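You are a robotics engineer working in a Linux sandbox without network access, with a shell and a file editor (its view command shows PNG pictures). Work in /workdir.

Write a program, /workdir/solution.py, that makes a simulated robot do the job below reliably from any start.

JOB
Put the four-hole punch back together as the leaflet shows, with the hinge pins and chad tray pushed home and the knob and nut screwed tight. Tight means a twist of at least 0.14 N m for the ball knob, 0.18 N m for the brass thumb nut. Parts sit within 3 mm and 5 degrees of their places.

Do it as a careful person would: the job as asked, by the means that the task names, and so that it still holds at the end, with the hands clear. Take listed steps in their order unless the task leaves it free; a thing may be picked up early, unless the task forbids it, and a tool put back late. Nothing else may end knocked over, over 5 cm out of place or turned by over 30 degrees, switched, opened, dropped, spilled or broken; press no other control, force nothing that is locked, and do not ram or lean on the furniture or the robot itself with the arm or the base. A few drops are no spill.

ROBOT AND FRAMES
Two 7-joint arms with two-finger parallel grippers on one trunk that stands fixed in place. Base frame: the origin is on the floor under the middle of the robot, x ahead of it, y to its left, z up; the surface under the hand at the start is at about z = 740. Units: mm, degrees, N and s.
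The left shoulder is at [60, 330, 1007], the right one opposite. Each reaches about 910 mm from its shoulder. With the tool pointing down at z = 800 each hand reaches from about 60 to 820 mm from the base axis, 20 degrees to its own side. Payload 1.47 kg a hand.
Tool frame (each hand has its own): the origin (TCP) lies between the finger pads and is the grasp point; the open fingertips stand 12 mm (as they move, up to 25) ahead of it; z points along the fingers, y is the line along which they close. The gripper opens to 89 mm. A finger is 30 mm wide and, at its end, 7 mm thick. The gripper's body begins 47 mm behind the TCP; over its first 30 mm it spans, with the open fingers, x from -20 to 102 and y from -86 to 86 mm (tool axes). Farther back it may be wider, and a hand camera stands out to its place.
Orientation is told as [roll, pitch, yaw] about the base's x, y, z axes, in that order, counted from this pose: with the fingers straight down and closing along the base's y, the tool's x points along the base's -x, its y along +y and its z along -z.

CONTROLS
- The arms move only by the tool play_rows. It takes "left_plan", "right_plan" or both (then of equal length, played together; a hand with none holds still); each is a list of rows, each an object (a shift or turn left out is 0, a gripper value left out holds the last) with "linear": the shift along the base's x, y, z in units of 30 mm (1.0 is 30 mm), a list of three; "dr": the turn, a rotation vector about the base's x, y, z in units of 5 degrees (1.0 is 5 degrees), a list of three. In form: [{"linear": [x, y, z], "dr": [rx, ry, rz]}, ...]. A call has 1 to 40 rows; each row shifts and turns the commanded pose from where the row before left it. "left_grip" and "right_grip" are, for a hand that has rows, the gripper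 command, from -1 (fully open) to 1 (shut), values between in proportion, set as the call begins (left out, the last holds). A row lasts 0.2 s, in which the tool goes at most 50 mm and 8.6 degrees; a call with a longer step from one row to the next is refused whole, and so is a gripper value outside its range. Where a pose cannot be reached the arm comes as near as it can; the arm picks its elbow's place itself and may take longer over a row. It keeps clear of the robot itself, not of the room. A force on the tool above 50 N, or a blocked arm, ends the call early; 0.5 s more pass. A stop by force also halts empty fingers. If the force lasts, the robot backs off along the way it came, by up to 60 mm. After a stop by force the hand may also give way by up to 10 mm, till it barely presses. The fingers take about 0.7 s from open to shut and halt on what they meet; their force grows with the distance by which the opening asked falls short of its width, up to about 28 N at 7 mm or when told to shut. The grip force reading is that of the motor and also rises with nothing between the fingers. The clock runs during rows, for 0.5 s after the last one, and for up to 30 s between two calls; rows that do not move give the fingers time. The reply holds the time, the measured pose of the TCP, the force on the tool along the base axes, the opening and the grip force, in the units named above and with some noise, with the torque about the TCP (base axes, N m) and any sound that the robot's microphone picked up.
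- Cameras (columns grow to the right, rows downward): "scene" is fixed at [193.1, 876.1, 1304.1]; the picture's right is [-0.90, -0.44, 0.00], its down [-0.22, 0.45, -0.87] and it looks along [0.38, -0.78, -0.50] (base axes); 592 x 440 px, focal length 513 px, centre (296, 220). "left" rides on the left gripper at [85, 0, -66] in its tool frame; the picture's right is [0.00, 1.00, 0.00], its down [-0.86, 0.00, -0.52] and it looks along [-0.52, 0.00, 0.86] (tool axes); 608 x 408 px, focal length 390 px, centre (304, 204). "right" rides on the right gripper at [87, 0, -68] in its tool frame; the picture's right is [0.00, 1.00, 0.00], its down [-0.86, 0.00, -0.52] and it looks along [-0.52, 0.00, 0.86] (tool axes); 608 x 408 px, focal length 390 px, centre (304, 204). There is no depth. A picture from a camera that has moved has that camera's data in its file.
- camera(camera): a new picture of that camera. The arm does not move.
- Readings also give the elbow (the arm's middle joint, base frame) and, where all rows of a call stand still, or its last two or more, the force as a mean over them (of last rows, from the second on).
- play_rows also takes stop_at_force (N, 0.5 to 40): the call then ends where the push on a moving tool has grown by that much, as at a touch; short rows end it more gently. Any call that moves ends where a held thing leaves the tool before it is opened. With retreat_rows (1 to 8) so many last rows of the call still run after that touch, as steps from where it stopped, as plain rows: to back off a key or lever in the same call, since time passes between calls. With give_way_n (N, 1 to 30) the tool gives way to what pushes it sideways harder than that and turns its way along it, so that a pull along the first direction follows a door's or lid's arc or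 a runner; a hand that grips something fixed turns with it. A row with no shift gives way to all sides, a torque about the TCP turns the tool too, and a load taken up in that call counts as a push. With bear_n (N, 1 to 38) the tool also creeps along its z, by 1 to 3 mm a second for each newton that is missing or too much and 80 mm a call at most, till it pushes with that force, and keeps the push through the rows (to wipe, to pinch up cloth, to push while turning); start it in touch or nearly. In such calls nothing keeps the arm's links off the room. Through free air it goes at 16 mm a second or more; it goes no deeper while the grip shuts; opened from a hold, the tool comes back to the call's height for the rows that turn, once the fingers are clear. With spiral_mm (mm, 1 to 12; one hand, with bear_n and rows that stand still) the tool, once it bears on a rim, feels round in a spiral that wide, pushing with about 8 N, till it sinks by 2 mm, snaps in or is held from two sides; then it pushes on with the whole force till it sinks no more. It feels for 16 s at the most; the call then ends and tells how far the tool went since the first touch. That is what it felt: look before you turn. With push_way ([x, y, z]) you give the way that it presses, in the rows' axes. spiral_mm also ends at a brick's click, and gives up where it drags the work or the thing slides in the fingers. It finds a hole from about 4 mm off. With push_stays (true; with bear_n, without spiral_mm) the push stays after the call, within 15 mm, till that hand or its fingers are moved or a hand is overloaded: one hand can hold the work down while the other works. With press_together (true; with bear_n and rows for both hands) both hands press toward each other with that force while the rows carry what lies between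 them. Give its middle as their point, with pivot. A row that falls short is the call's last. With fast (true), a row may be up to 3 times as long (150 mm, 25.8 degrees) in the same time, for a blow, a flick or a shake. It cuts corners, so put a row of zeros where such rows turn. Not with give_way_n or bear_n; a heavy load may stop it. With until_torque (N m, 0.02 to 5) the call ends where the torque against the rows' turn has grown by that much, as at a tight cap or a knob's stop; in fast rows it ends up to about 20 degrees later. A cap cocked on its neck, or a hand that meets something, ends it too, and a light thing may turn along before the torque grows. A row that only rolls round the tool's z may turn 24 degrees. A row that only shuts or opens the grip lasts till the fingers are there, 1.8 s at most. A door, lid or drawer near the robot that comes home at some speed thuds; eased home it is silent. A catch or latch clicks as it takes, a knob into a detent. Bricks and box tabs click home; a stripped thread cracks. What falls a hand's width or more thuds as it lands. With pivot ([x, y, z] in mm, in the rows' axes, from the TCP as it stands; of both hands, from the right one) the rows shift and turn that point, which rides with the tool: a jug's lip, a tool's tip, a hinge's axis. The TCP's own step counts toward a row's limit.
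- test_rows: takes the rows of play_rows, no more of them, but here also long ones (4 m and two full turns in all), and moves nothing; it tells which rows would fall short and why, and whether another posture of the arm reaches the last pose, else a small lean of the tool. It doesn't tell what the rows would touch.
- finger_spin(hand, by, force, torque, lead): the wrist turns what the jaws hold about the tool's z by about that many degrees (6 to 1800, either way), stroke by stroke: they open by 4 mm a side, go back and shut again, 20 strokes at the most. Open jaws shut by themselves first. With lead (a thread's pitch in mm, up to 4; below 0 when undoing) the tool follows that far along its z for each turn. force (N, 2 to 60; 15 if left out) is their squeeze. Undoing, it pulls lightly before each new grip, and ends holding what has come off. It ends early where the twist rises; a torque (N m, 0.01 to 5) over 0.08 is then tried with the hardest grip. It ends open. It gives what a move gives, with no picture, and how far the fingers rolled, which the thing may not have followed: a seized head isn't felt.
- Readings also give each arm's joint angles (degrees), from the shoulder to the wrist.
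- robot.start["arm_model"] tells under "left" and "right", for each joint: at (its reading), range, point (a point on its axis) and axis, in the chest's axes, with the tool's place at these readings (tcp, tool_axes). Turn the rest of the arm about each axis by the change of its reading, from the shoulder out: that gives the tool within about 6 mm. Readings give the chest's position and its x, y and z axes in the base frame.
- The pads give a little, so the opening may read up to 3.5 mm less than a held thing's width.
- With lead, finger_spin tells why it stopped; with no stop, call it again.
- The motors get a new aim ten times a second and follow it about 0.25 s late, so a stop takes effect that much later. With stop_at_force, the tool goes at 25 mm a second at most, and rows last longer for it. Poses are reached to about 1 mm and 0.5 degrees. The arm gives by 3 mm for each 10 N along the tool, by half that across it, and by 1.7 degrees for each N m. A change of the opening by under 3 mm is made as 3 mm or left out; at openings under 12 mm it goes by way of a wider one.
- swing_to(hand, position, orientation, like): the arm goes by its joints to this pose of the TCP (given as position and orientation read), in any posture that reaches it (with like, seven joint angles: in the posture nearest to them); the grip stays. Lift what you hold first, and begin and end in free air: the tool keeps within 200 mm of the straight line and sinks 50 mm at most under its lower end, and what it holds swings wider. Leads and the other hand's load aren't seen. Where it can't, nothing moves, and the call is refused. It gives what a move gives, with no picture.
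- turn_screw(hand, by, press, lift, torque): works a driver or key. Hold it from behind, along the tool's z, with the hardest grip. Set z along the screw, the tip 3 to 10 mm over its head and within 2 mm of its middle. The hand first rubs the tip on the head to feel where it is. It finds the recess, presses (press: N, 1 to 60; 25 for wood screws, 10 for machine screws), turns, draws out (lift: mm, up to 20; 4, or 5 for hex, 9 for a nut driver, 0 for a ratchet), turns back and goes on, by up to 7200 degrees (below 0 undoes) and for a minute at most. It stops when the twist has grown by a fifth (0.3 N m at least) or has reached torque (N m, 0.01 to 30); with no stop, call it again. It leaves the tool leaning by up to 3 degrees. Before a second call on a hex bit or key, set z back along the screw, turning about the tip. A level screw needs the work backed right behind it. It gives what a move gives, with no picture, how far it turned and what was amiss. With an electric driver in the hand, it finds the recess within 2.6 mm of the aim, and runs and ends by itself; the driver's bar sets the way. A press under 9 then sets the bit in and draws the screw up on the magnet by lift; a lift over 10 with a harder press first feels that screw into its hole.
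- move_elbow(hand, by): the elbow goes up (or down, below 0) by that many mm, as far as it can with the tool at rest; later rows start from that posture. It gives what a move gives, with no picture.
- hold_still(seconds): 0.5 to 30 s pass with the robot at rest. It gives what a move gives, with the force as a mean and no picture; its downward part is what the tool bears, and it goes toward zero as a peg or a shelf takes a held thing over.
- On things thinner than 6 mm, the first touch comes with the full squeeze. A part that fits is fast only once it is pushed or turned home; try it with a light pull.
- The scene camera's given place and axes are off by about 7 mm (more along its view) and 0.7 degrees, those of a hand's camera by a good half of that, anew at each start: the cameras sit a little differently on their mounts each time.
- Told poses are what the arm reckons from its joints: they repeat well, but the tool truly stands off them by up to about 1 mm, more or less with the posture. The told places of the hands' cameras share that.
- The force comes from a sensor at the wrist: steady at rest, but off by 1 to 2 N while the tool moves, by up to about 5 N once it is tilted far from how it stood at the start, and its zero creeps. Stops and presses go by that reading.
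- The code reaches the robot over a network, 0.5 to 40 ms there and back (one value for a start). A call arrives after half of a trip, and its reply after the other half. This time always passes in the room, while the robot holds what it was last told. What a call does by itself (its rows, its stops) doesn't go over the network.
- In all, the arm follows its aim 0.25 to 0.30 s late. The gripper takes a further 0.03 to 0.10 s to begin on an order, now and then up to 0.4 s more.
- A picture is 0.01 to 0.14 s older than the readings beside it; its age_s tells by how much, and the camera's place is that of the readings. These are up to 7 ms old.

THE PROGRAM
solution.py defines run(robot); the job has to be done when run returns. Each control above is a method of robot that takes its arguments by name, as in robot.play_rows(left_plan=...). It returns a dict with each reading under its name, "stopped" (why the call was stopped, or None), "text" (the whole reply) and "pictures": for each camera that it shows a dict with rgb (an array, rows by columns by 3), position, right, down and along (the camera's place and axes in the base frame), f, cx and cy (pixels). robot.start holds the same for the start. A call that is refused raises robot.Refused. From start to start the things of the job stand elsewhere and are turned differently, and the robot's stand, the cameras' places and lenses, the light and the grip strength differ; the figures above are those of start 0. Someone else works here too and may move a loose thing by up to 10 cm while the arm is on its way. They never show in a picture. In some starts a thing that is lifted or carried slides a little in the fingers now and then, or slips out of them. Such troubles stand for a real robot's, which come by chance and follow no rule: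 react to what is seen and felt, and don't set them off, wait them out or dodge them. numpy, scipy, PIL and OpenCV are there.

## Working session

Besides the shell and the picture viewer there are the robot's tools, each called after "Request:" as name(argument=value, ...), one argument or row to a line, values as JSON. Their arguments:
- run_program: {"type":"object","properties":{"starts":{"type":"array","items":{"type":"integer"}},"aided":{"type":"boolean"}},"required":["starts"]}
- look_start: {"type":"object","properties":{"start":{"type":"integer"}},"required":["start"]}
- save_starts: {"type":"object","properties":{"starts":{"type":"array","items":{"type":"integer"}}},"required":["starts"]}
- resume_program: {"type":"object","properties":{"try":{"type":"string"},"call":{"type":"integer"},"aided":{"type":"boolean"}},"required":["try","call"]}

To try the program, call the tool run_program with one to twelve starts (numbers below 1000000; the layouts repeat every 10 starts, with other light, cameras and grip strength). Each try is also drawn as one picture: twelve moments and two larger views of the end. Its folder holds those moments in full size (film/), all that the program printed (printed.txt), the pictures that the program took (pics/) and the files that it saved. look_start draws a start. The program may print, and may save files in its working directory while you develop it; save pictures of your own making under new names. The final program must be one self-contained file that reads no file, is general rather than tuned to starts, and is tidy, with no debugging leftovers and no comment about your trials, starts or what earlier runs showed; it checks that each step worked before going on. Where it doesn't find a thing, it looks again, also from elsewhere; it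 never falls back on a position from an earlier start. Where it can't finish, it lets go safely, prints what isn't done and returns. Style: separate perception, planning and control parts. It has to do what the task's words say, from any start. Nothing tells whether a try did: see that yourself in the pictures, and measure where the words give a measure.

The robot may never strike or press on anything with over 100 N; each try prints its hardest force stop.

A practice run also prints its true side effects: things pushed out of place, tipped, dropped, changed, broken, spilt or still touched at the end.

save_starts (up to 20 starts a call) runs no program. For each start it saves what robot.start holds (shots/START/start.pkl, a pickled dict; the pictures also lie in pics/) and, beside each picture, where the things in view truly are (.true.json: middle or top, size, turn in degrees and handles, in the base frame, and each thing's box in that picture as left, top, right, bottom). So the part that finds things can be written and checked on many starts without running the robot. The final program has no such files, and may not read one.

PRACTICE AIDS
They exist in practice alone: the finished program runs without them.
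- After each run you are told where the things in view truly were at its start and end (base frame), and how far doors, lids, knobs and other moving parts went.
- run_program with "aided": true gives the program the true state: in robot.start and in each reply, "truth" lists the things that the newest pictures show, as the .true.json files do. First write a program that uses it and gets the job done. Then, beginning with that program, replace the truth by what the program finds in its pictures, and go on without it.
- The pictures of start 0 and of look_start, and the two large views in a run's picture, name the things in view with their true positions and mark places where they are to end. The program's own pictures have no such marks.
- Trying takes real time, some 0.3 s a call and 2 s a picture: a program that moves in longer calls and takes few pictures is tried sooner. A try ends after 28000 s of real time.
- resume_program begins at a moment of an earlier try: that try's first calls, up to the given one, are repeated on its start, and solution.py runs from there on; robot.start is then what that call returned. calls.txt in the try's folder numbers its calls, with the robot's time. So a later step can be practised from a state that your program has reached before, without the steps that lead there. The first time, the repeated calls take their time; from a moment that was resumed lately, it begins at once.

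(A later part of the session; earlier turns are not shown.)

View /workdir/pics/all0.png

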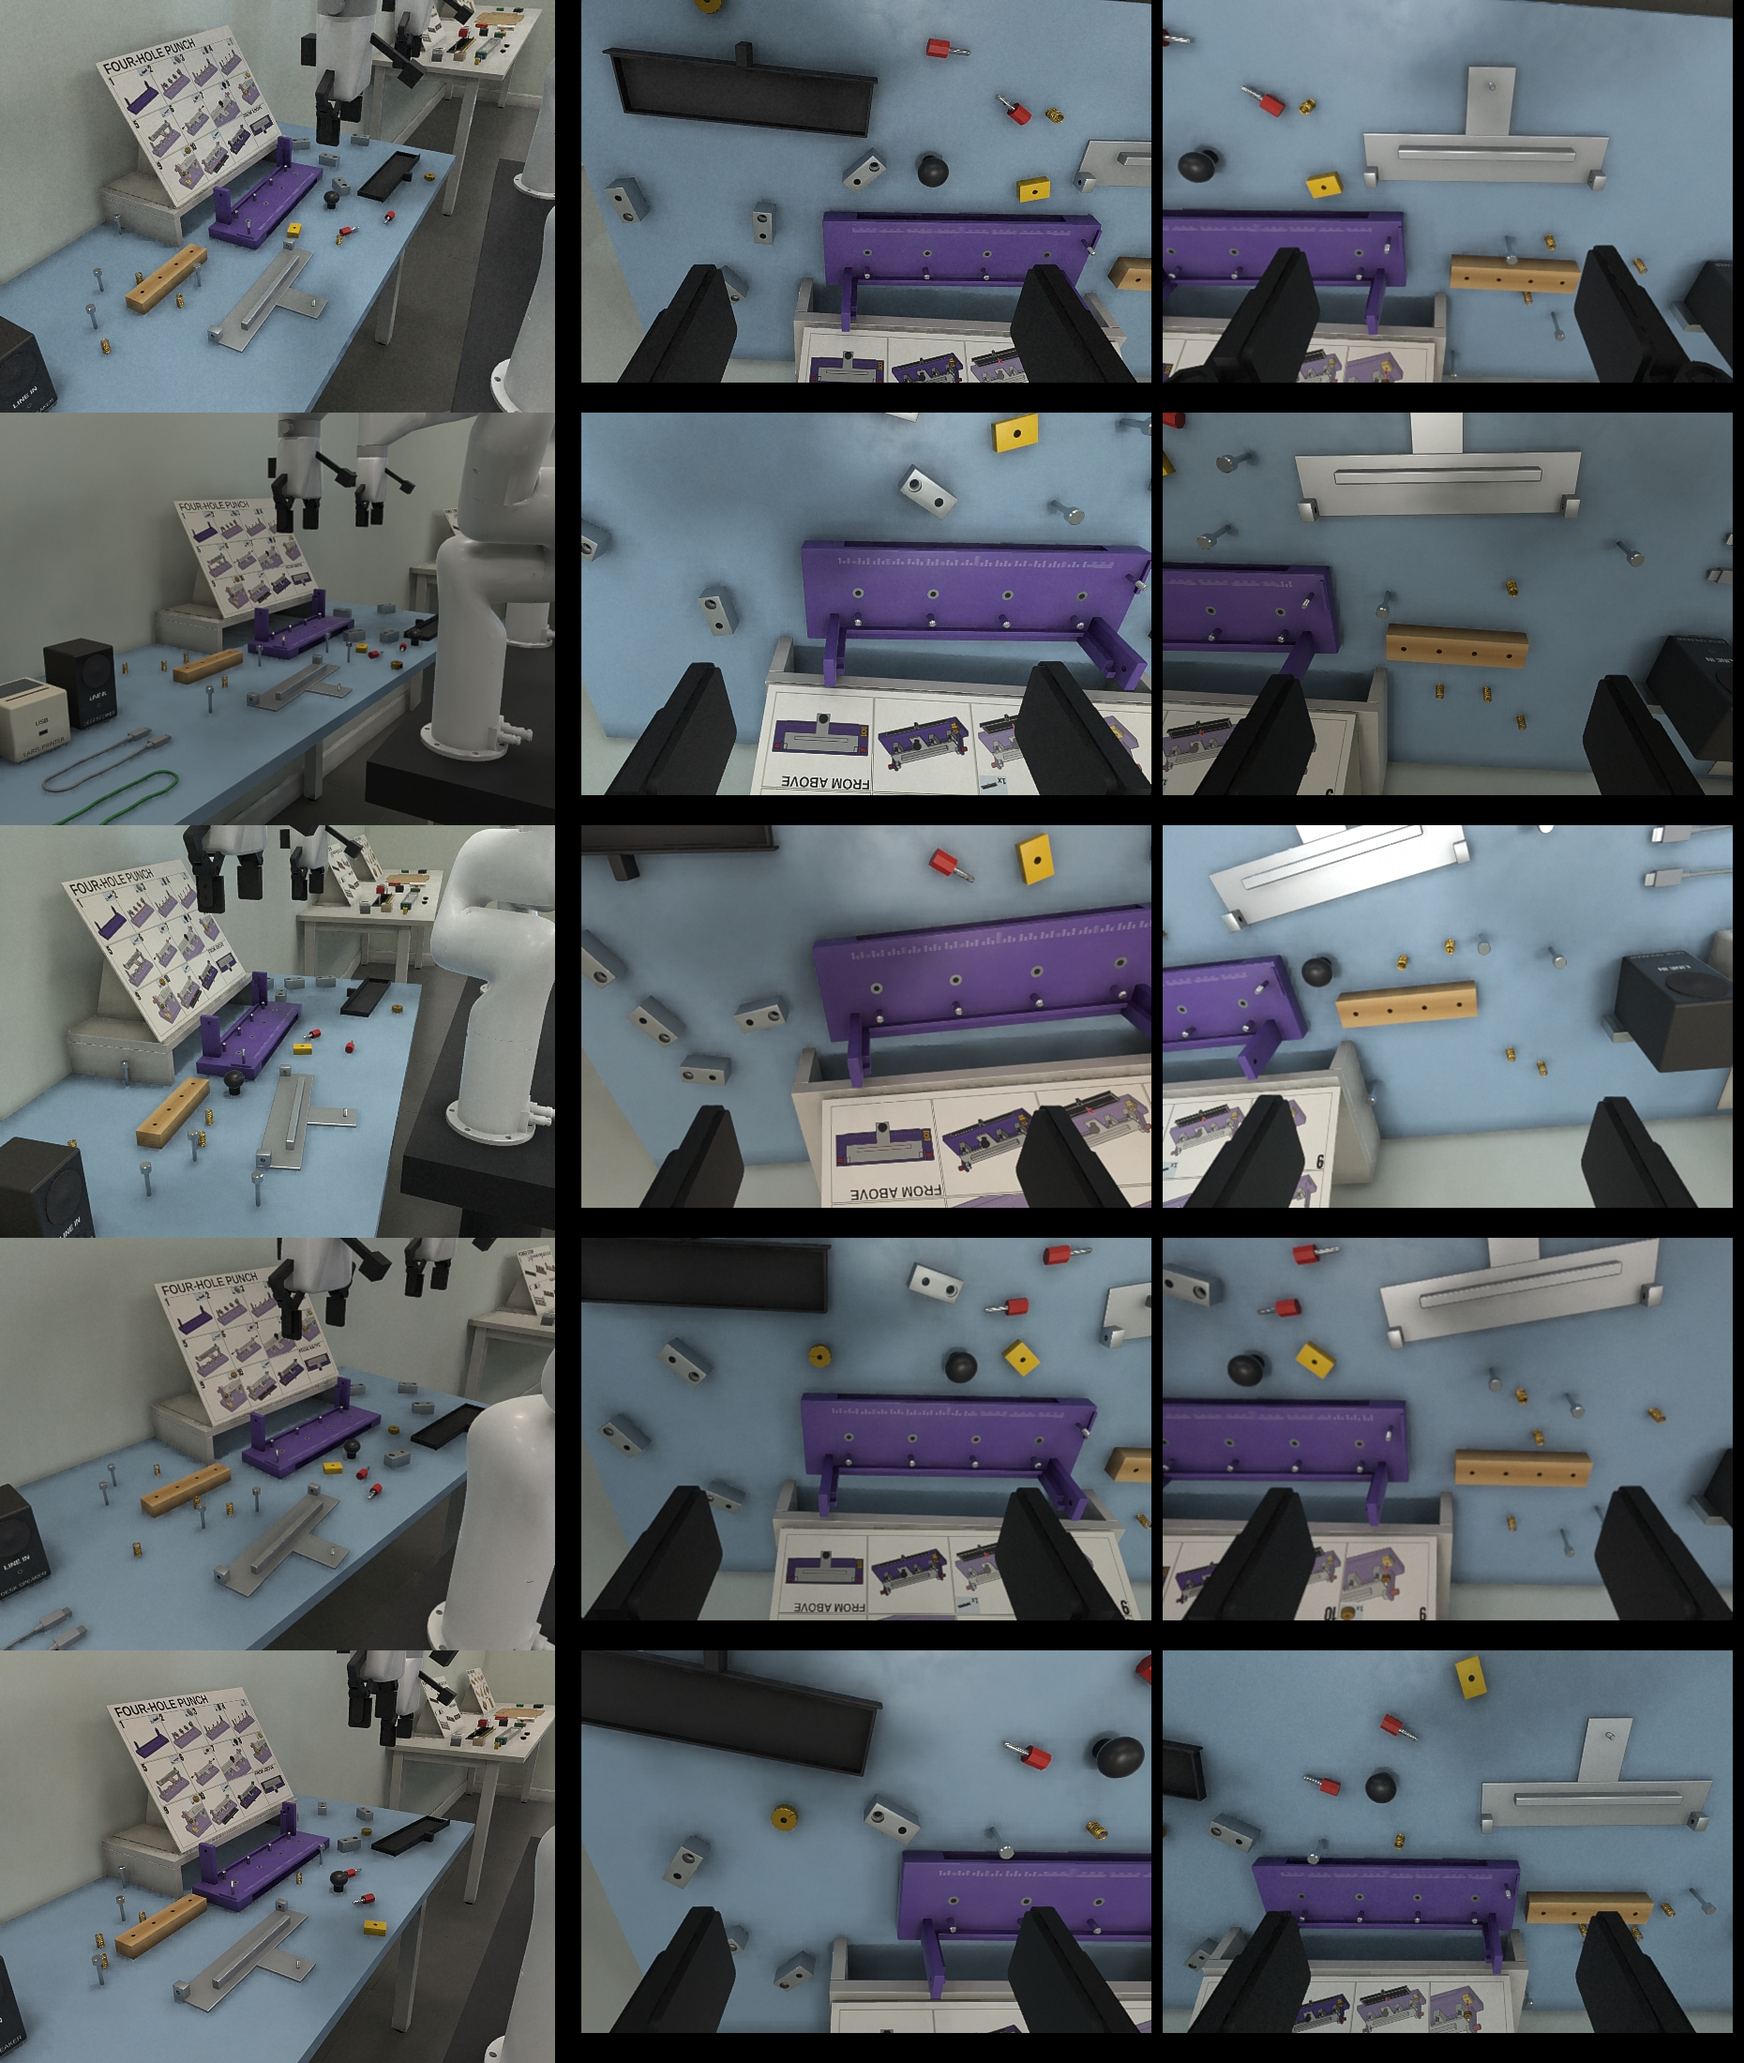

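View /workdir/pics/all1.png

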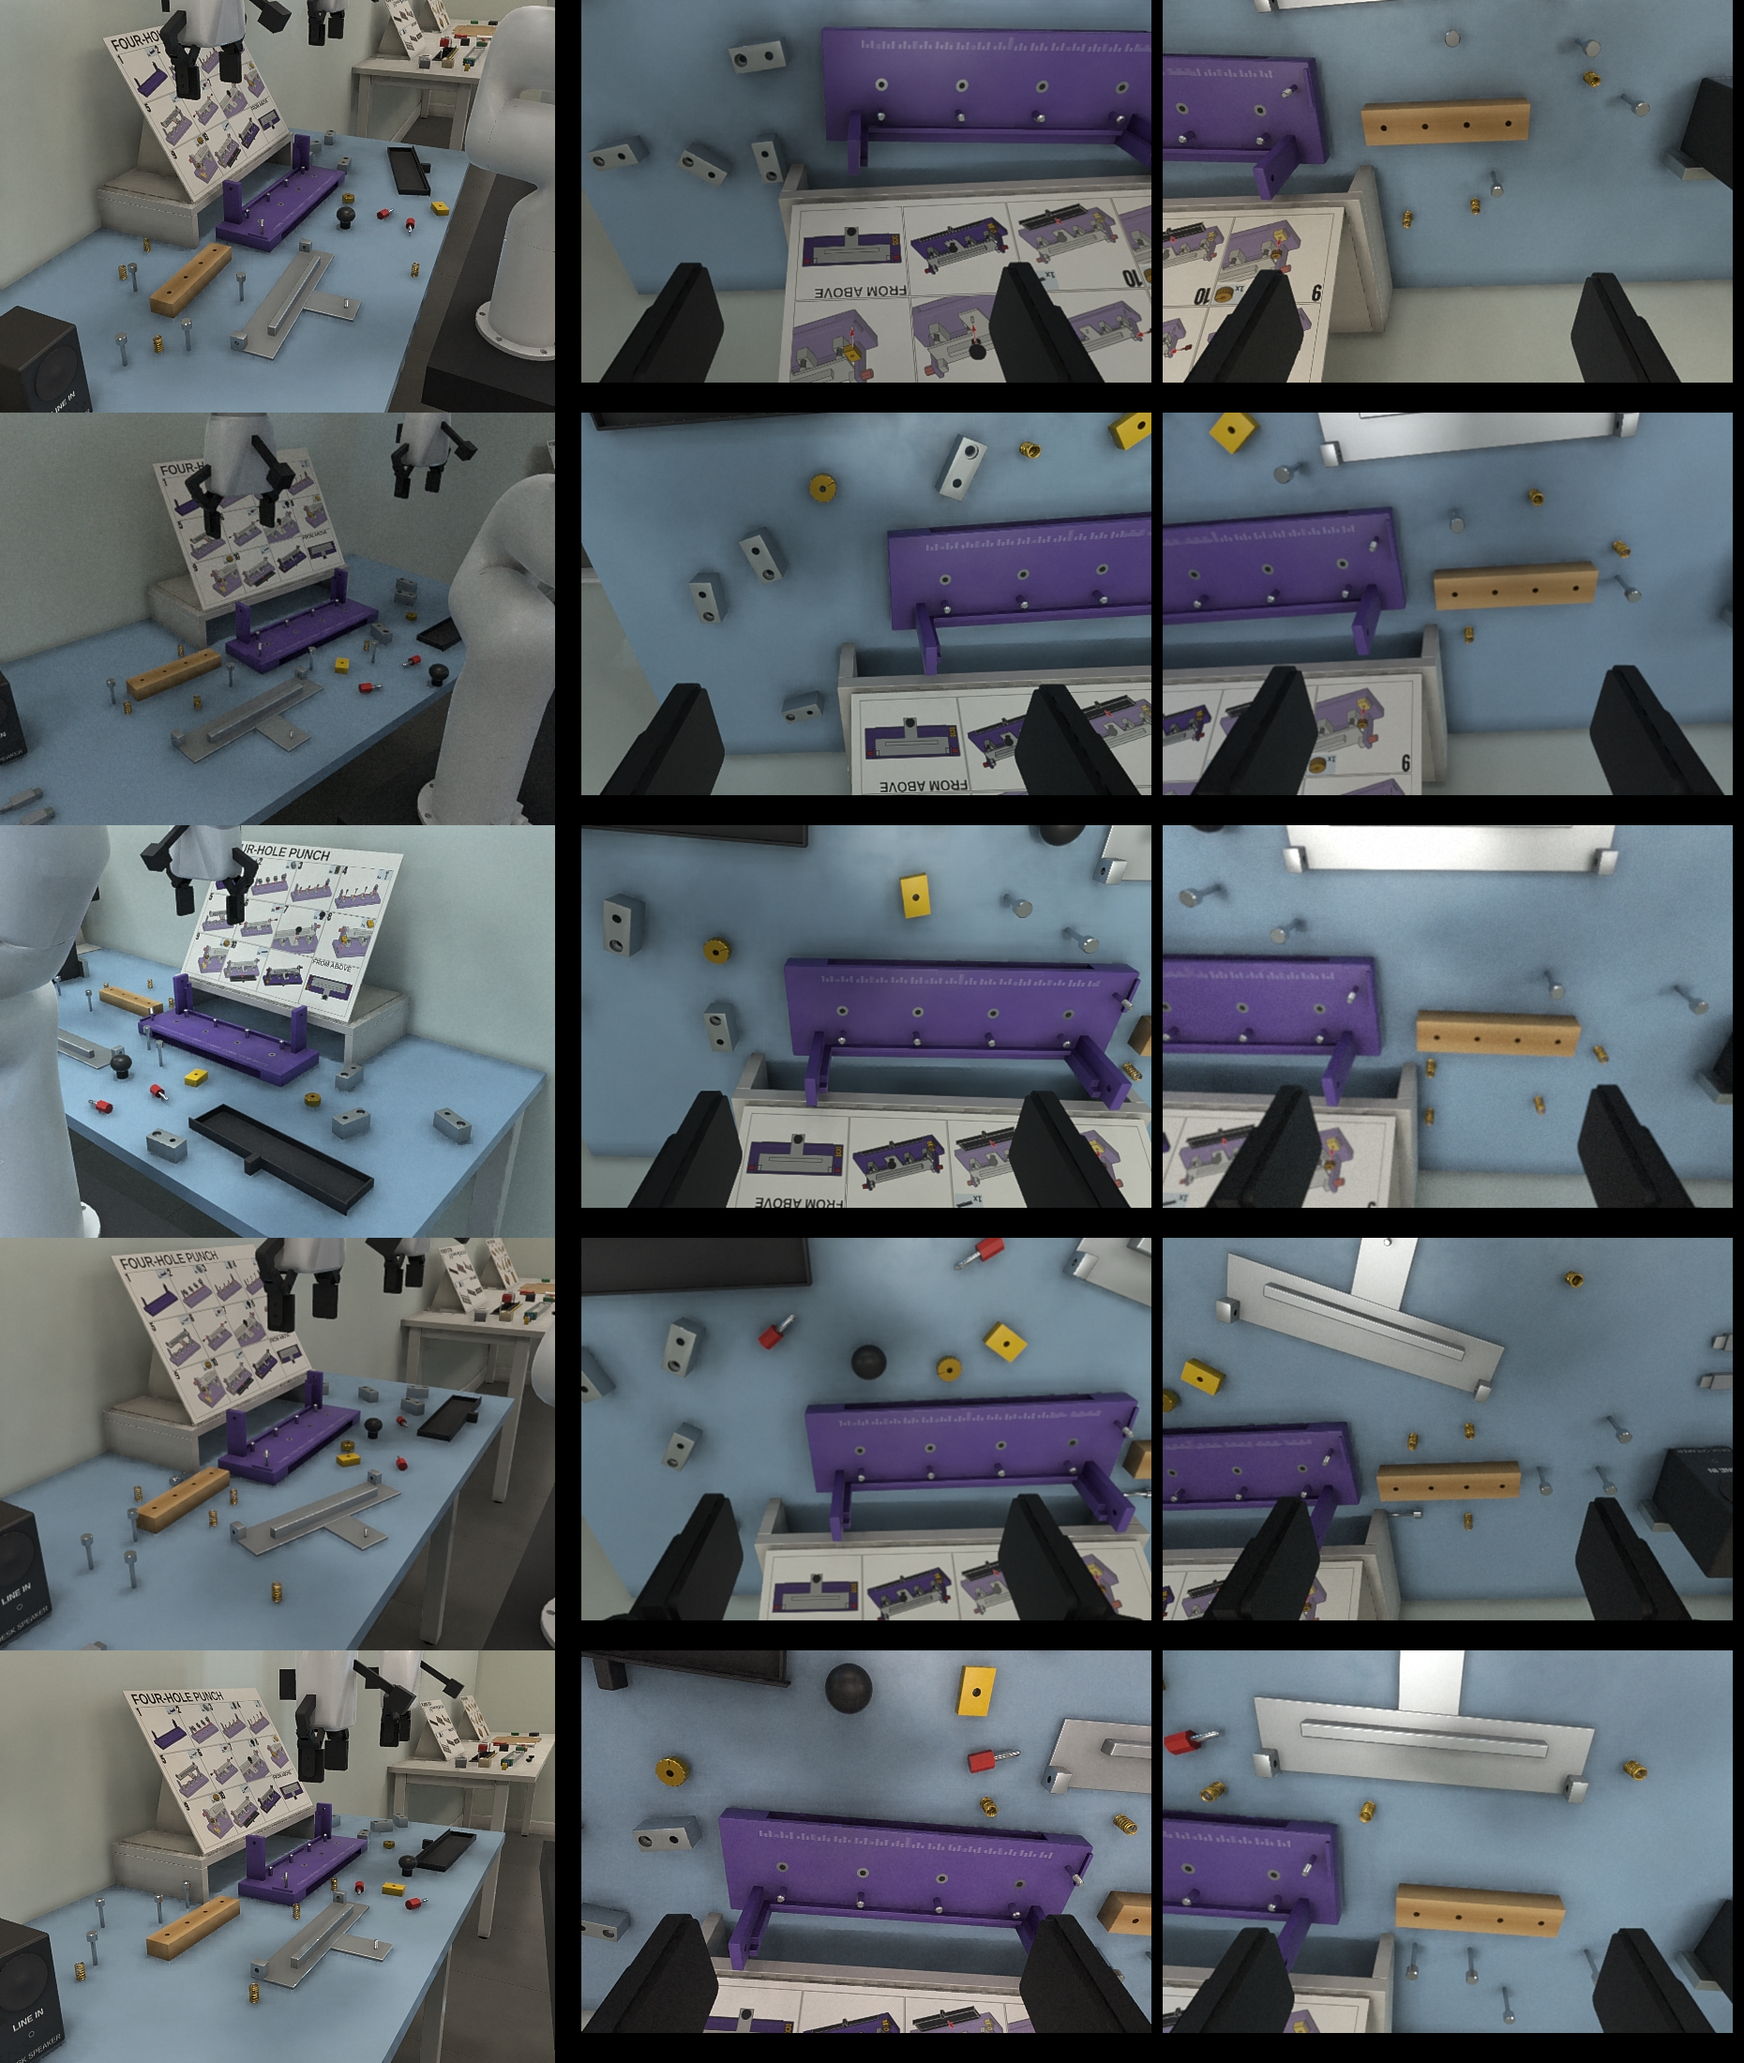

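```bash
mkdir -p /workdir/dev && cd /workdir && cat > dev/base0.py <<'EOF'
import numpy as np, pickle, os, sys, time
from scipy.spatial.transform import Rotation as Rot
R0=np.diag([-1.,1,-1])
def rpy2R(o): return Rot.from_euler('xyz',o,degrees=True).as_matrix()@R0
def R2rpy(R): return Rot.from_matrix(R@R0.T).as_euler('xyz',degrees=True)
class Bot:
    def __init__(s,robot):
        s.r=robot; s.last=robot.start; s.log=[]
    def pose(s,h): return np.array(s.last[h+'_position'],float), rpy2R(s.last[h+'_orientation'])
    def call(s,name,**k):
        o=getattr(s.r,name)(**k)
        if 'left_position' in o: s.last=o
        return o
    def move(s,h,p,o=None,grip=None,step=45,**k):
        p0,R_0=s.pose(h); R=R_0 if o is None else (rpy2R(o) if np.ndim(o)==1 else o)
        d=np.array(p,float)-p0; rv=Rot.from_matrix(R@R_0.T).as_rotvec(degrees=True)
        n=int(max(1,np.ceil(np.linalg.norm(d)/step),np.ceil(np.linalg.norm(rv)/8)))
        rows=[{'linear':list(d/n/30),'dr':list(rv/n/5)}]*n
        a={h+'_plan':rows}
        if grip is not None: a[h+'_grip']=grip
        out=s.call('play_rows',**a,**k)
        print('move',h,np.round(p,1),'->',out[h+'_position'],out[h+'_orientation'],'F',out[h+'_force'],'w',out[h+'_width'],'t',out['t'],out['stopped'],list(out.get('pictures',{})))
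        return out
    def pic(s,c,tag=''):
        o=s.call('camera',camera=c)
        s.log.append(dict(tag=tag,cam=c,pic=o['pictures'][c],state={k:v for k,v in s.last.items() if k!='pictures'},truth=o.get('truth')))
        return o
    def save(s): pickle.dump(s.log,open('log.pkl','wb'))
EOF
cat dev/base0.py - > solution.py <<'EOF'
def run(robot):
    b=Bot(robot)
    print(os.getcwd(), os.listdir('.'), os.cpu_count(), sys.version)
    print(robot.start.get('truth'))
    o=b.move('left',[350,400,1100],[0,0,0]); print(o['text']); print(o.keys())
    o=b.move('right',[560,-10,1020],[0,-35,0])
    o=b.pic('right'); print(o['text'],o.keys())
    for z,x in [(1090,710),(1000,670),(920,640)]:
        for y in [-130,-35,60,155]:
            b.move('right',[x,y,z],[0,-30,0]); b.pic('right')
    b.pic('scene')
    b.save()
EOF
```

```text
(no output)
```

Request:
run_program(
  starts=[0],
  aided=true,
)

```text
start 0: the program ran to its end; ended at 23 s after 28 calls; force stops 0; side effects: none; picture: runs/002_start0/film.png
truly, at the start (base frame, mm): punch bed middle [619.0, 12.0, 792.0], turned -91.0 degrees; punch head middle [495.0, -112.0, 753.0], turned -136.0 degrees; return spring middle [655.0, 514.0, 751.0], turned 33.0 degrees; punch pin middle [853.0, 255.0, 764.0], turned -107.0 degrees; punch head middle [538.0, -408.0, 753.0], turned 96.0 degrees; return spring middle [612.0, 383.0, 751.0], turned 24.0 degrees; punch pin middle [760.0, 410.0, 764.0], turned 25.0 degrees; punch head middle [572.0, -241.0, 753.0], turned -97.0 degrees; return spring middle [427.0, 99.0, 751.0], turned -95.0 degrees; punch pin middle [611.0, 327.0, 764.0], turned 36.0 degrees; punch head middle [684.0, -309.0, 753.0], turned 123.0 degrees; return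 spring middle [714.0, 364.0, 751.0], turned 38.0 degrees; punch pin middle [705.0, 485.0, 764.0], turned 6.0 degrees; punch lever plate middle [456.0, 292.0, 751.0], turned -91.0 degrees; hinge pin middle [419.0, 51.0, 748.0], turned -37.0 degrees; hinge pin middle [359.0, -25.0, 748.0], turned -8.0 degrees
truly, at the end (base frame, mm): punch bed middle [619.0, 12.0, 792.0], turned -91.0 degrees; punch head middle [495.0, -112.0, 753.0], turned -136.0 degrees; return spring middle [655.0, 514.0, 751.0], turned 33.0 degrees; punch pin middle [853.0, 255.0, 764.0], turned -107.0 degrees; punch head middle [538.0, -408.0, 753.0], turned 96.0 degrees; return spring middle [612.0, 383.0, 751.0], turned 24.0 degrees; punch pin middle [760.0, 410.0, 764.0], turned 25.0 degrees; punch head middle [572.0, -241.0, 753.0], turned -97.0 degrees; return spring middle [427.0, 99.0, 751.0], turned -95.0 degrees; punch pin middle [611.0, 327.0, 764.0], turned 36.0 degrees; punch head middle [684.0, -309.0, 753.0], turned 123.0 degrees; return spring middle [714.0, 364.0, 751.0], turned 38.0 degrees; punch pin middle [705.0, 485.0, 764.0], turned 6.0 degrees; punch lever plate middle [456.0, 292.0, 751.0], turned -91.0 degrees; hinge pin middle [419.0, 51.0, 748.0], turned -37.0 degrees; hinge pin middle [359.0, -25.0, 748.0], turned -8.0 degrees
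angles: [49.5, -50.0, -36.9, 124.0, -27.5, 98.5, -160.5]
left_elbow: [-43.9, 501.0, 1227.0]
right_position: [376.7, -107.1, 1072.0]
right_orientation: [0.0, 0.0, 0.0]
right_force: [0.4, 0.3, -0.3]
right_moment: [-0.06, 0.05, 0.0]
right_width: 88.8
right_finger_force: 0.0
right_joint angles: [53.7, -18.6, -15.6, 117.8, -5.0, 80.2, -140.2]
right_elbow: [43.9, -375.2, 1301.0]
left joints allow a turn about the tool's z of: [70.0, -360.0]
chest position: [0.1, 0.0, 1007.1]
chest axes: [[1.0, 0.0001, 0.0], [-0.0001, 1.0, 0.0001], [0.0, -0.0001, 1.0]]
dict_keys(['stopped', 'text', 't', 'left_position', 'left_orientation', 'left_force', 'left_moment', 'left_width', 'left_finger_force', 'left_joint angles', 'left_elbow', 'right_position', 'right_orientation', 'right_force', 'right_moment', 'right_width', 'right_finger_force', 'right_joint angles', 'right_elbow', "left joints allow a turn about the tool's z of", 'chest position', 'chest axes', 'truth', 'pictures'])
move right [ 560  -10 1020] -> [559.9, -9.9, 1019.9] [-0.2, -34.8, 0.3] F [-0.2, -0.1, -0.3] w 88.8 t 3.1 None []
taken dict_keys(['stopped', 'text', 'taken', 'truth', 'pictures'])
move right [ 710 -130 1090] -> [709.5, -129.2, 1089.8] [0.2, -30.3, -0.1] F [0.2, 0.4, -0.1] w 88.8 t 4.7 None []
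move right [ 710  -35 1090] -> [710.7, -37.0, 1090.0] [-0.1, -30.1, -0.2] F [0.2, 0.1, -0.2] w 88.8 t 6.7 None []
move right [ 710   60 1090] -> [709.9, 60.4, 1090.9] [0.0, -29.9, -0.1] F [0.0, 0.1, 0.0] w 88.8 t 8.7 None []
move right [ 710  155 1090] -> [709.2, 70.8, 1090.0] [0.1, -30.0, -0.1] F [0.1, 0.0, -0.2] w 88.8 t 9.7 None []
move right [ 670 -130 1000] -> [669.6, -129.7, 1000.4] [0.1, -30.1, 0.2] F [-0.1, 0.4, 0.2] w 88.8 t 11.7 None []
move right [ 670  -35 1000] -> [670.7, -35.0, 999.7] [0.0, -29.8, 0.0] F [0.1, -0.2, -0.4] w 88.8 t 13.1 None []
move right [ 670   60 1000] -> [670.0, 59.9, 1000.0] [0.0, -29.8, 0.0] F [-0.1, 0.0, -0.1] w 88.8 t 14.4 None []
move right [ 670  155 1000] -> [669.8, 154.6, 999.8] [-0.4, -30.1, 0.0] F [0.3, -0.1, -0.4] w 88.8 t 15.8 None []
move right [ 640 -130  920] -> [639.9, -127.9, 919.8] [0.2, -30.2, 0.0] F [-0.1, -0.2, 0.0] w 88.8 t 18.6 None []
move right [640 -35 920] -> [640.5, -37.6, 920.5] [0.3, -30.2, 0.0] F [0.1, 0.2, -0.2] w 88.8 t 20.7 None []
move right [640  60 920] -> [638.9, 60.3, 920.3] [-0.1, -29.7, 0.0] F [-0.4, 0.2, -0.2] w 88.8 t 22.0 None []
move right [640 155 920] -> [639.9, 155.0, 918.5] [0.0, -30.0, -0.2] F [0.2, 0.1, -0.5] w 88.8 t 23.4 None []
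```

```bash
cd /workdir; ls -R runs/002_start0 | head -80; head -c 2500 runs/002_start0/printed.txt; cat runs/002_start0/calls.txt | head
```

```text
runs/002_start0:
calls.txt
film
film.png
log.pkl
pics
printed.txt
solution.py

runs/002_start0/film:
00_0s.png
01_0s.png
02_7s.png
03_7s.png
04_13s.png
05_13s.png
06_19s.png
07_19s.png
08_23s.png
09_23s.png
10_23s.png
11_23s.png

runs/002_start0/pics:
000_left.json
000_left.png
000_right.json
000_right.png
000_scene.json
000_scene.png
003_right.json
003_right.png
005_right.json
005_right.png
008_right.json
008_right.png
010_right.json
010_right.png
012_right.json
012_right.png
014_right.json
014_right.png
017_right.json
017_right.png
019_right.json
019_right.png
021_right.json
021_right.png
024_right.json
024_right.png
026_right.json
026_right.png
028_right.json
028_right.png
030_right.json
030_right.png
031_scene.json
031_scene.png
/workdir/runs/002_start0 ['.link', 'solution.py', 'printed.txt', 'pics'] 2 3.13.15 (main, Aug  5 2026, 12:25:43) [GCC 15.3.0]
[{'name': 'punch bed', 'centre': [619.0, 12.0, 792.0], 'size': [356.0, 112.0, 105.0], 'yaw': -91.0, 'tilt': 0, 'foot_top_z': [740.0, 845.0]}, {'name': 'punch head', 'centre': [495.0, -112.0, 753.0], 'size': [24.0, 51.0, 26.0], 'yaw': -136.0, 'tilt': 0, 'foot_top_z': [740.0, 766.0]}, {'name': 'return spring', 'centre': [655.0, 514.0, 751.0], 'size': [12.0, 11.0, 22.0], 'yaw': 33.0, 'tilt': 0, 'foot_top_z': [740.0, 762.0]}, {'name': 'punch pin', 'centre': [853.0, 255.0, 764.0], 'size': [14.0, 14.0, 48.0], 'yaw': -107.0, 'tilt': 0, 'foot_top_z': [740.0, 788.0]}, {'name': 'punch head', 'centre': [538.0, -408.0, 753.0], 'size': [24.0, 51.0, 26.0], 'yaw': 96.0, 'tilt': 0, 'foot_top_z': [740.0, 766.0]}, {'name': 'return spring', 'centre': [612.0, 383.0, 751.0], 'size': [12.0,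 11.0, 22.0], 'yaw': 24.0, 'tilt': 0, 'foot_top_z': [740.0, 762.0]}, {'name': 'punch pin', 'centre': [760.0, 410.0, 764.0], 'size': [14.0, 14.0, 48.0], 'yaw': 25.0, 'tilt': 0, 'foot_top_z': [740.0, 788.0]}, {'name': 'punch head', 'centre': [572.0, -241.0, 753.0], 'size': [24.0, 51.0, 26.0], 'yaw': -97.0, 'tilt': 0, 'foot_top_z': [740.0, 766.0]}, {'name': 'return spring', 'centre': [427.0, 99.0, 751.0], 'size': [12.0, 11.0, 22.0], 'yaw': -95.0, 'tilt': 0, 'foot_top_z': [740.0, 762.0]}, {'name': 'punch pin', 'centre': [611.0, 327.0, 764.0], 'size': [14.0, 14.0, 48.0], 'yaw': 36.0, 'tilt': 0, 'foot_top_z': [740.0, 788.0]}, {'name': 'punch head', 'centre': [684.0, -309.0, 753.0], 'size': [24.0, 51.0, 26.0], 'yaw': 123.0, 'tilt': 0, 'foot_top_z': [740.0, 766.0]}, {'name': 'return spring', 'centre': [714.0, 364.0, 751.0], 'size': [12.0, 11.0, 22.0], 'yaw': 38.0, 'tilt': 0, 'foot_top_z': [740.0, 762.0]}, {'name': 'punch pin', 'centre': [705.0, 485.0, 764.0], 'size': [14.0, 14.0, 48.0], 'yaw': 6.0, 'tilt': 0, 'foot_top_z': [740.0, 788.0]}, {'name': 'punch lever plate', 'centre': [456.0, 292.0, 751.0], 'size': [280.0, 136.0, 23.0], 'yaw': -91.0, 'tilt': 0, 'foot_top_z': [740.0, 763.0]}, {'name': 'hinge pin', 'centre': [419.0, 51.0, 748.0], 'size': [17.0, 17.0, 44.0], 'yaw': -37.0, 'tilt': 90, 'foot_top_z': [737.0, 759.0]}, {'name': 'hinge pin', 'centre': [359.0, -25.0, 748.0], 'size': [17.0, 17.0, 44.0], 'yaw': -8.0, 'tilt': 90, 'foot_top_z': [737.0, 759.0]}]
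move left [ 350  400 1100] -> [349.5, 400.2, 1099.4] [-0.2, 0.0, 0.1] F [0.1, -0.5, 0.2] w 88.8 t 1.4 None []
t: 1.4
lef1 1.4 s play_rows
2 3.1 s play_rows
3 3.1 s camera
4 4.7 s play_rows
5 4.8 s camera
6 6.7 s play_rows
7 6.8 s camera
8 8.7 s play_rows
9 8.8 s camera
10 9.7 s play_rows
```

View /workdir/runs/002_start0/film.png

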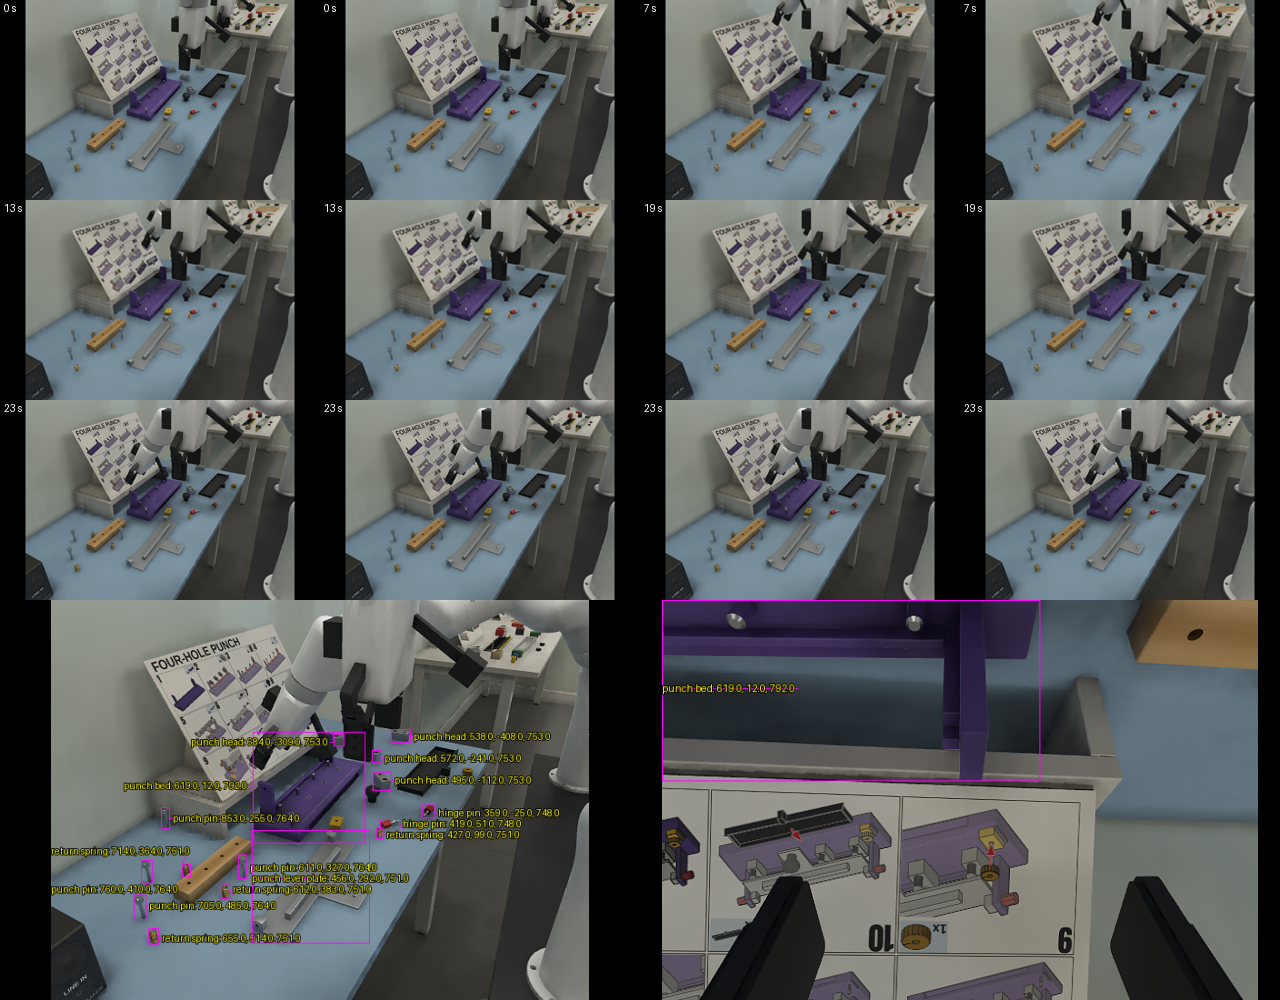

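```bash
cd /workdir && cat > dev/mont.py <<'EOF'
import sys,glob,numpy as np
from PIL import Image, ImageDraw
def mont(files,out,cols=3,rot=False,scale=1.0,crop=None,gamma=1.0):
    ims=[]
    for f in files:
        im=Image.open(f).convert('RGB')
        if crop: im=im.crop(crop)
        if gamma!=1: im=Image.fromarray((255*(np.array(im)/255.)**gamma).astype(np.uint8))
        if rot: im=im.rotate(180)
        if scale!=1: im=im.resize((int(im.width*scale),int(im.height*scale)),Image.LANCZOS)
        ImageDraw.Draw(im).text((3,3),f.split('/')[-1],fill=(255,255,0)); ims.append(im)
    w=max(i.width for i in ims);h=max(i.height for i in ims)
    cols=min(cols,len(ims))
    M=Image.new('RGB',(w*cols,h*((len(ims)+cols-1)//cols)))
    for k,i in enumerate(ims): M.paste(i,(k%cols*w,k//cols*h))
    M.save(out)
if __name__=='__main__':
    import argparse
    a=argparse.ArgumentParser(); a.add_argument('files',nargs='+'); a.add_argument('-c',type=int,default=3); a.add_argument('-r',action='store_true'); a.add_argument('-s',type=float,default=1); a.add_argument('-g',type=float,default=1); a.add_argument('--crop'); a.add_argument('-o',default='/workdir/pics/m.png')
    a=a.parse_args(); mont(a.files,a.o,a.c,a.r,a.s,eval(a.crop) if a.crop else None,a.g)
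EOF
cd runs/002_start0/pics; python3 /workdir/dev/mont.py -r 003_right.png 010_right.png 005_right.png 021_right.png 019_right.png 017_right.png 028_right.png 026_right.png 024_right.png
```

```text
(no output)
```

View /workdir/pics/m.png

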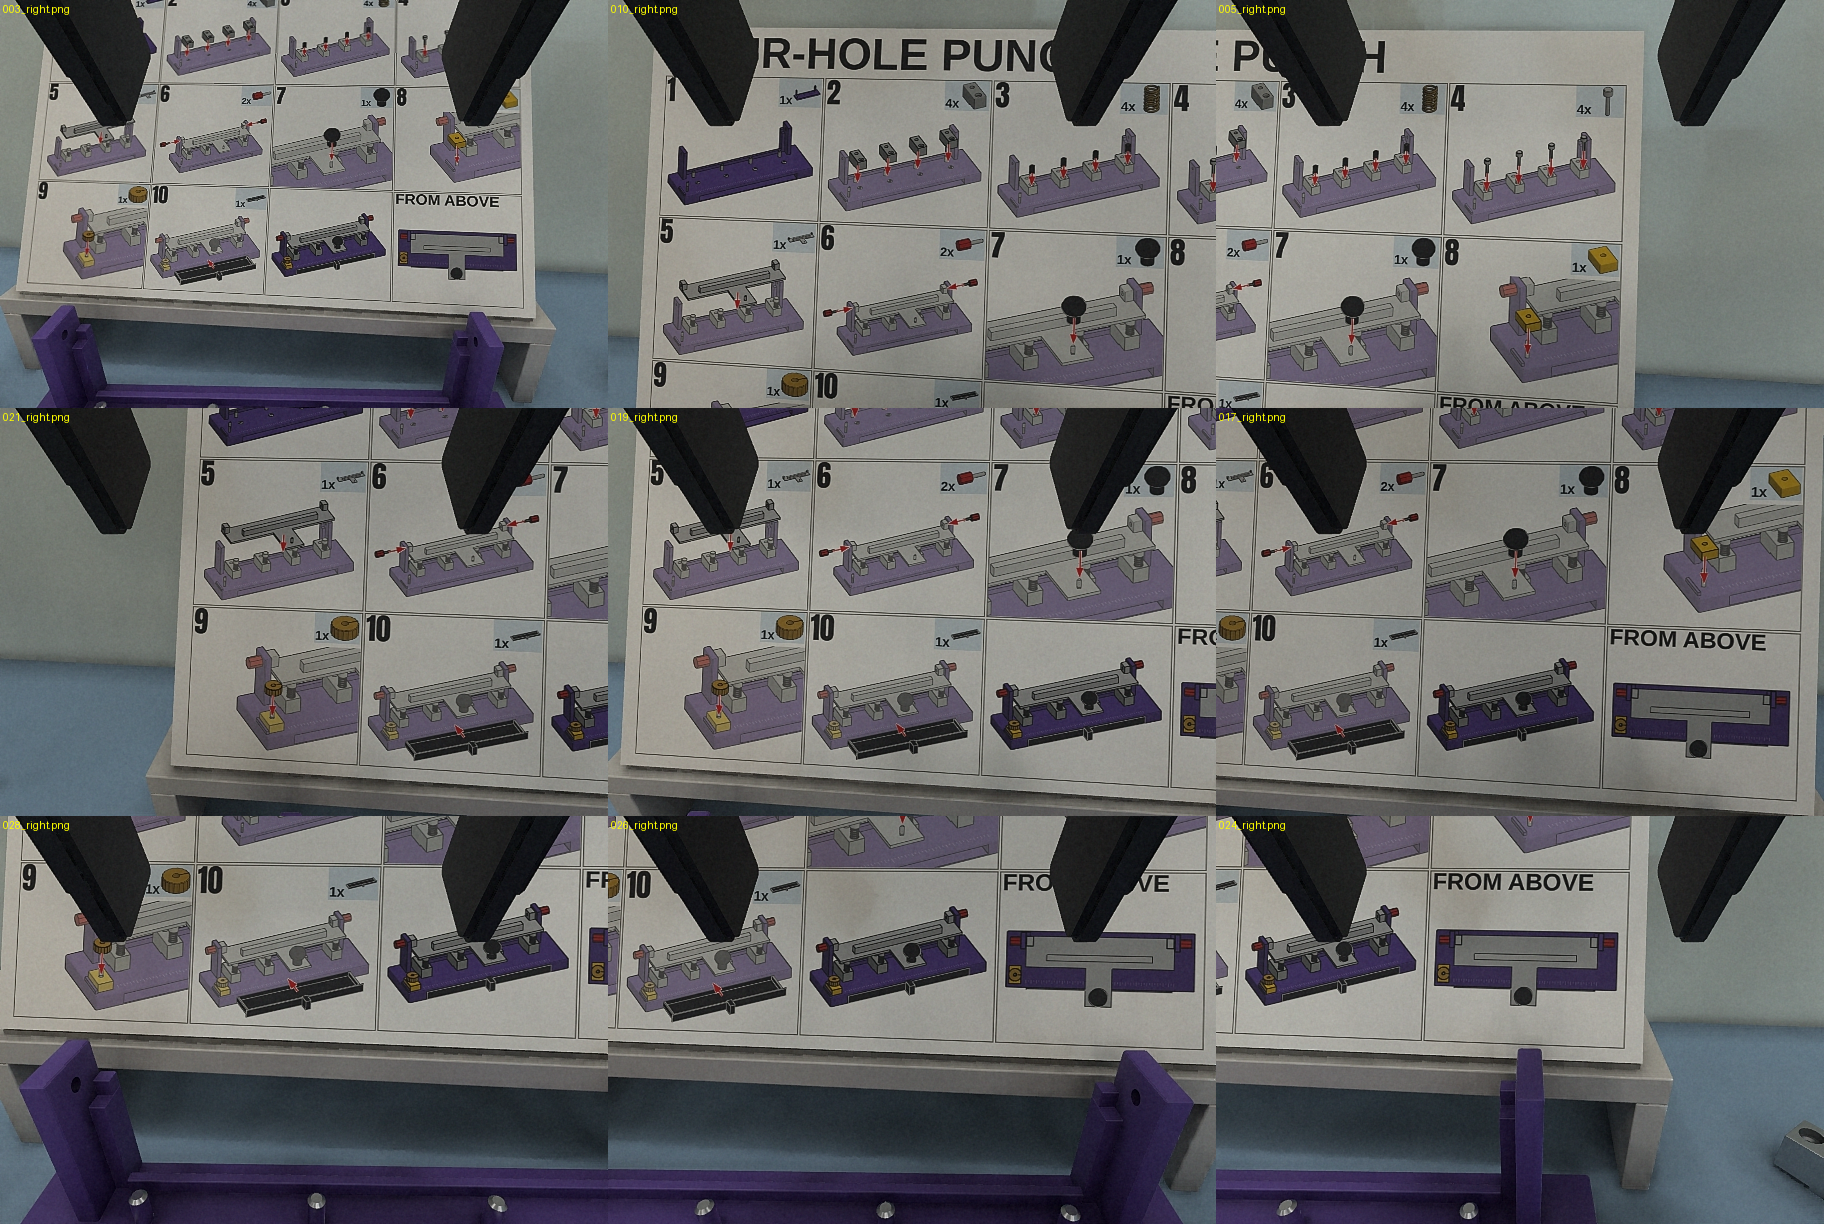

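```bash
cd /workdir && cat >> dev/base0.py <<'EOF'
CAMP={'left':np.array([85,0,-66.]),'right':np.array([87,0,-68.])}
ALONG=np.array([-0.5175,0,0.8557])
def look(b,h,target,dist,o,tag=''):
    R=rpy2R(o); p=np.array(target,float)-R@ALONG*dist-R@CAMP[h]
    b.move(h,p,o); b.call('hold_still',seconds=0.5); b.pic(h,tag)
EOF
cat dev/base0.py - > solution.py <<'EOF'
def run(robot):
    b=Bot(robot)
    b.move('left',[350,450,1100],[0,0,0])
    h='right'
    for o in [(0,0,0),(0,20,0),(0,10,45),(0,10,-45),(0,10,-90)]:
        look(b,h,[620,12,770],330,o,'bed')
    for y in (-110,10,130):
        for o in [(0,15,-60),(0,25,0),(0,0,0),(0,-20,0)]:
            look(b,h,[625,y,775],230,o,'bed')
    look(b,h,[650,150,820],190,(0,-15,55),'postL')
    b.move(h,[560,0,960],[0,0,0])
    look(b,h,[650,-130,820],190,(0,-15,-55),'postR')
    b.move(h,[500,-150,960],[0,0,0])
    look(b,h,[560,-100,750],260,(0,-30,0),'slot')
    b.move(h,[500,-150,900],[0,0,0])
    for o in [(0,28,0),(0,0,0),(0,0,-90)]:
        look(b,h,[572,-241,760],170,o,'head')
    for o in [(0,28,0),(0,-10,0)]:
        look(b,h,[480,-30,760],180,o,'knob')
    b.move(h,[400,-150,900],[0,0,0])
    for o in [(0,28,0),(0,0,0),(0,0,-90)]:
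        look(b,h,[359,-25,748],160,o,'hinge')
    b.move(h,[400,-150,950],[0,0,0])
    for o in [(0,28,0),(0,0,0),(0,0,-90),(0,0,-170)]:
        look(b,h,[410,-240,748],280,o,'tray')
    for o in [(0,0,-90),(0,28,0),(0,0,0)]:
        look(b,h,[350,-250,748],190,o,'nut')
    b.move(h,[400,-350,1050],[0,0,0])
    h='left'
    b.move(h,[456,292,950],[0,0,0])
    for o in [(0,28,0),(0,0,0),(0,0,-90),(0,0,-170)]:
        look(b,h,[456,292,750],300,o,'lever')
    look(b,h,[500,420,750],170,(0,-10,-90),'lug')
    for o in [(0,0,-90),(0,28,0),(0,-15,0)]:
        look(b,h,[611,355,760],200,o,'pin')
    b.move(h,[456,292,950],[0,0,0])
    for o in [(0,28,0),(0,0,-90)]:
        look(b,h,[480,100,750],190,o,'stop')
    b.move(h,[520,200,950],[0,0,0])
    for o in [(0,28,0),(0,-10,0),(0,-10,-90)]:
        look(b,h,[610,165,790],210,o,'stud')
    b.move(h,[560,200,1000],[0,0,0])
    for o in [(0,10,-90),(0,10,-45),(0,20,0),(0,0,0)]:
        look(b,h,[620,12,770],330,o,'bed')
    b.move(h,[600,300,1000],[0,0,0])
    look(b,h,[800,280,770],330,(0,0,-30),'stand')
    b.save()
EOF
```

```text
(no output)
```

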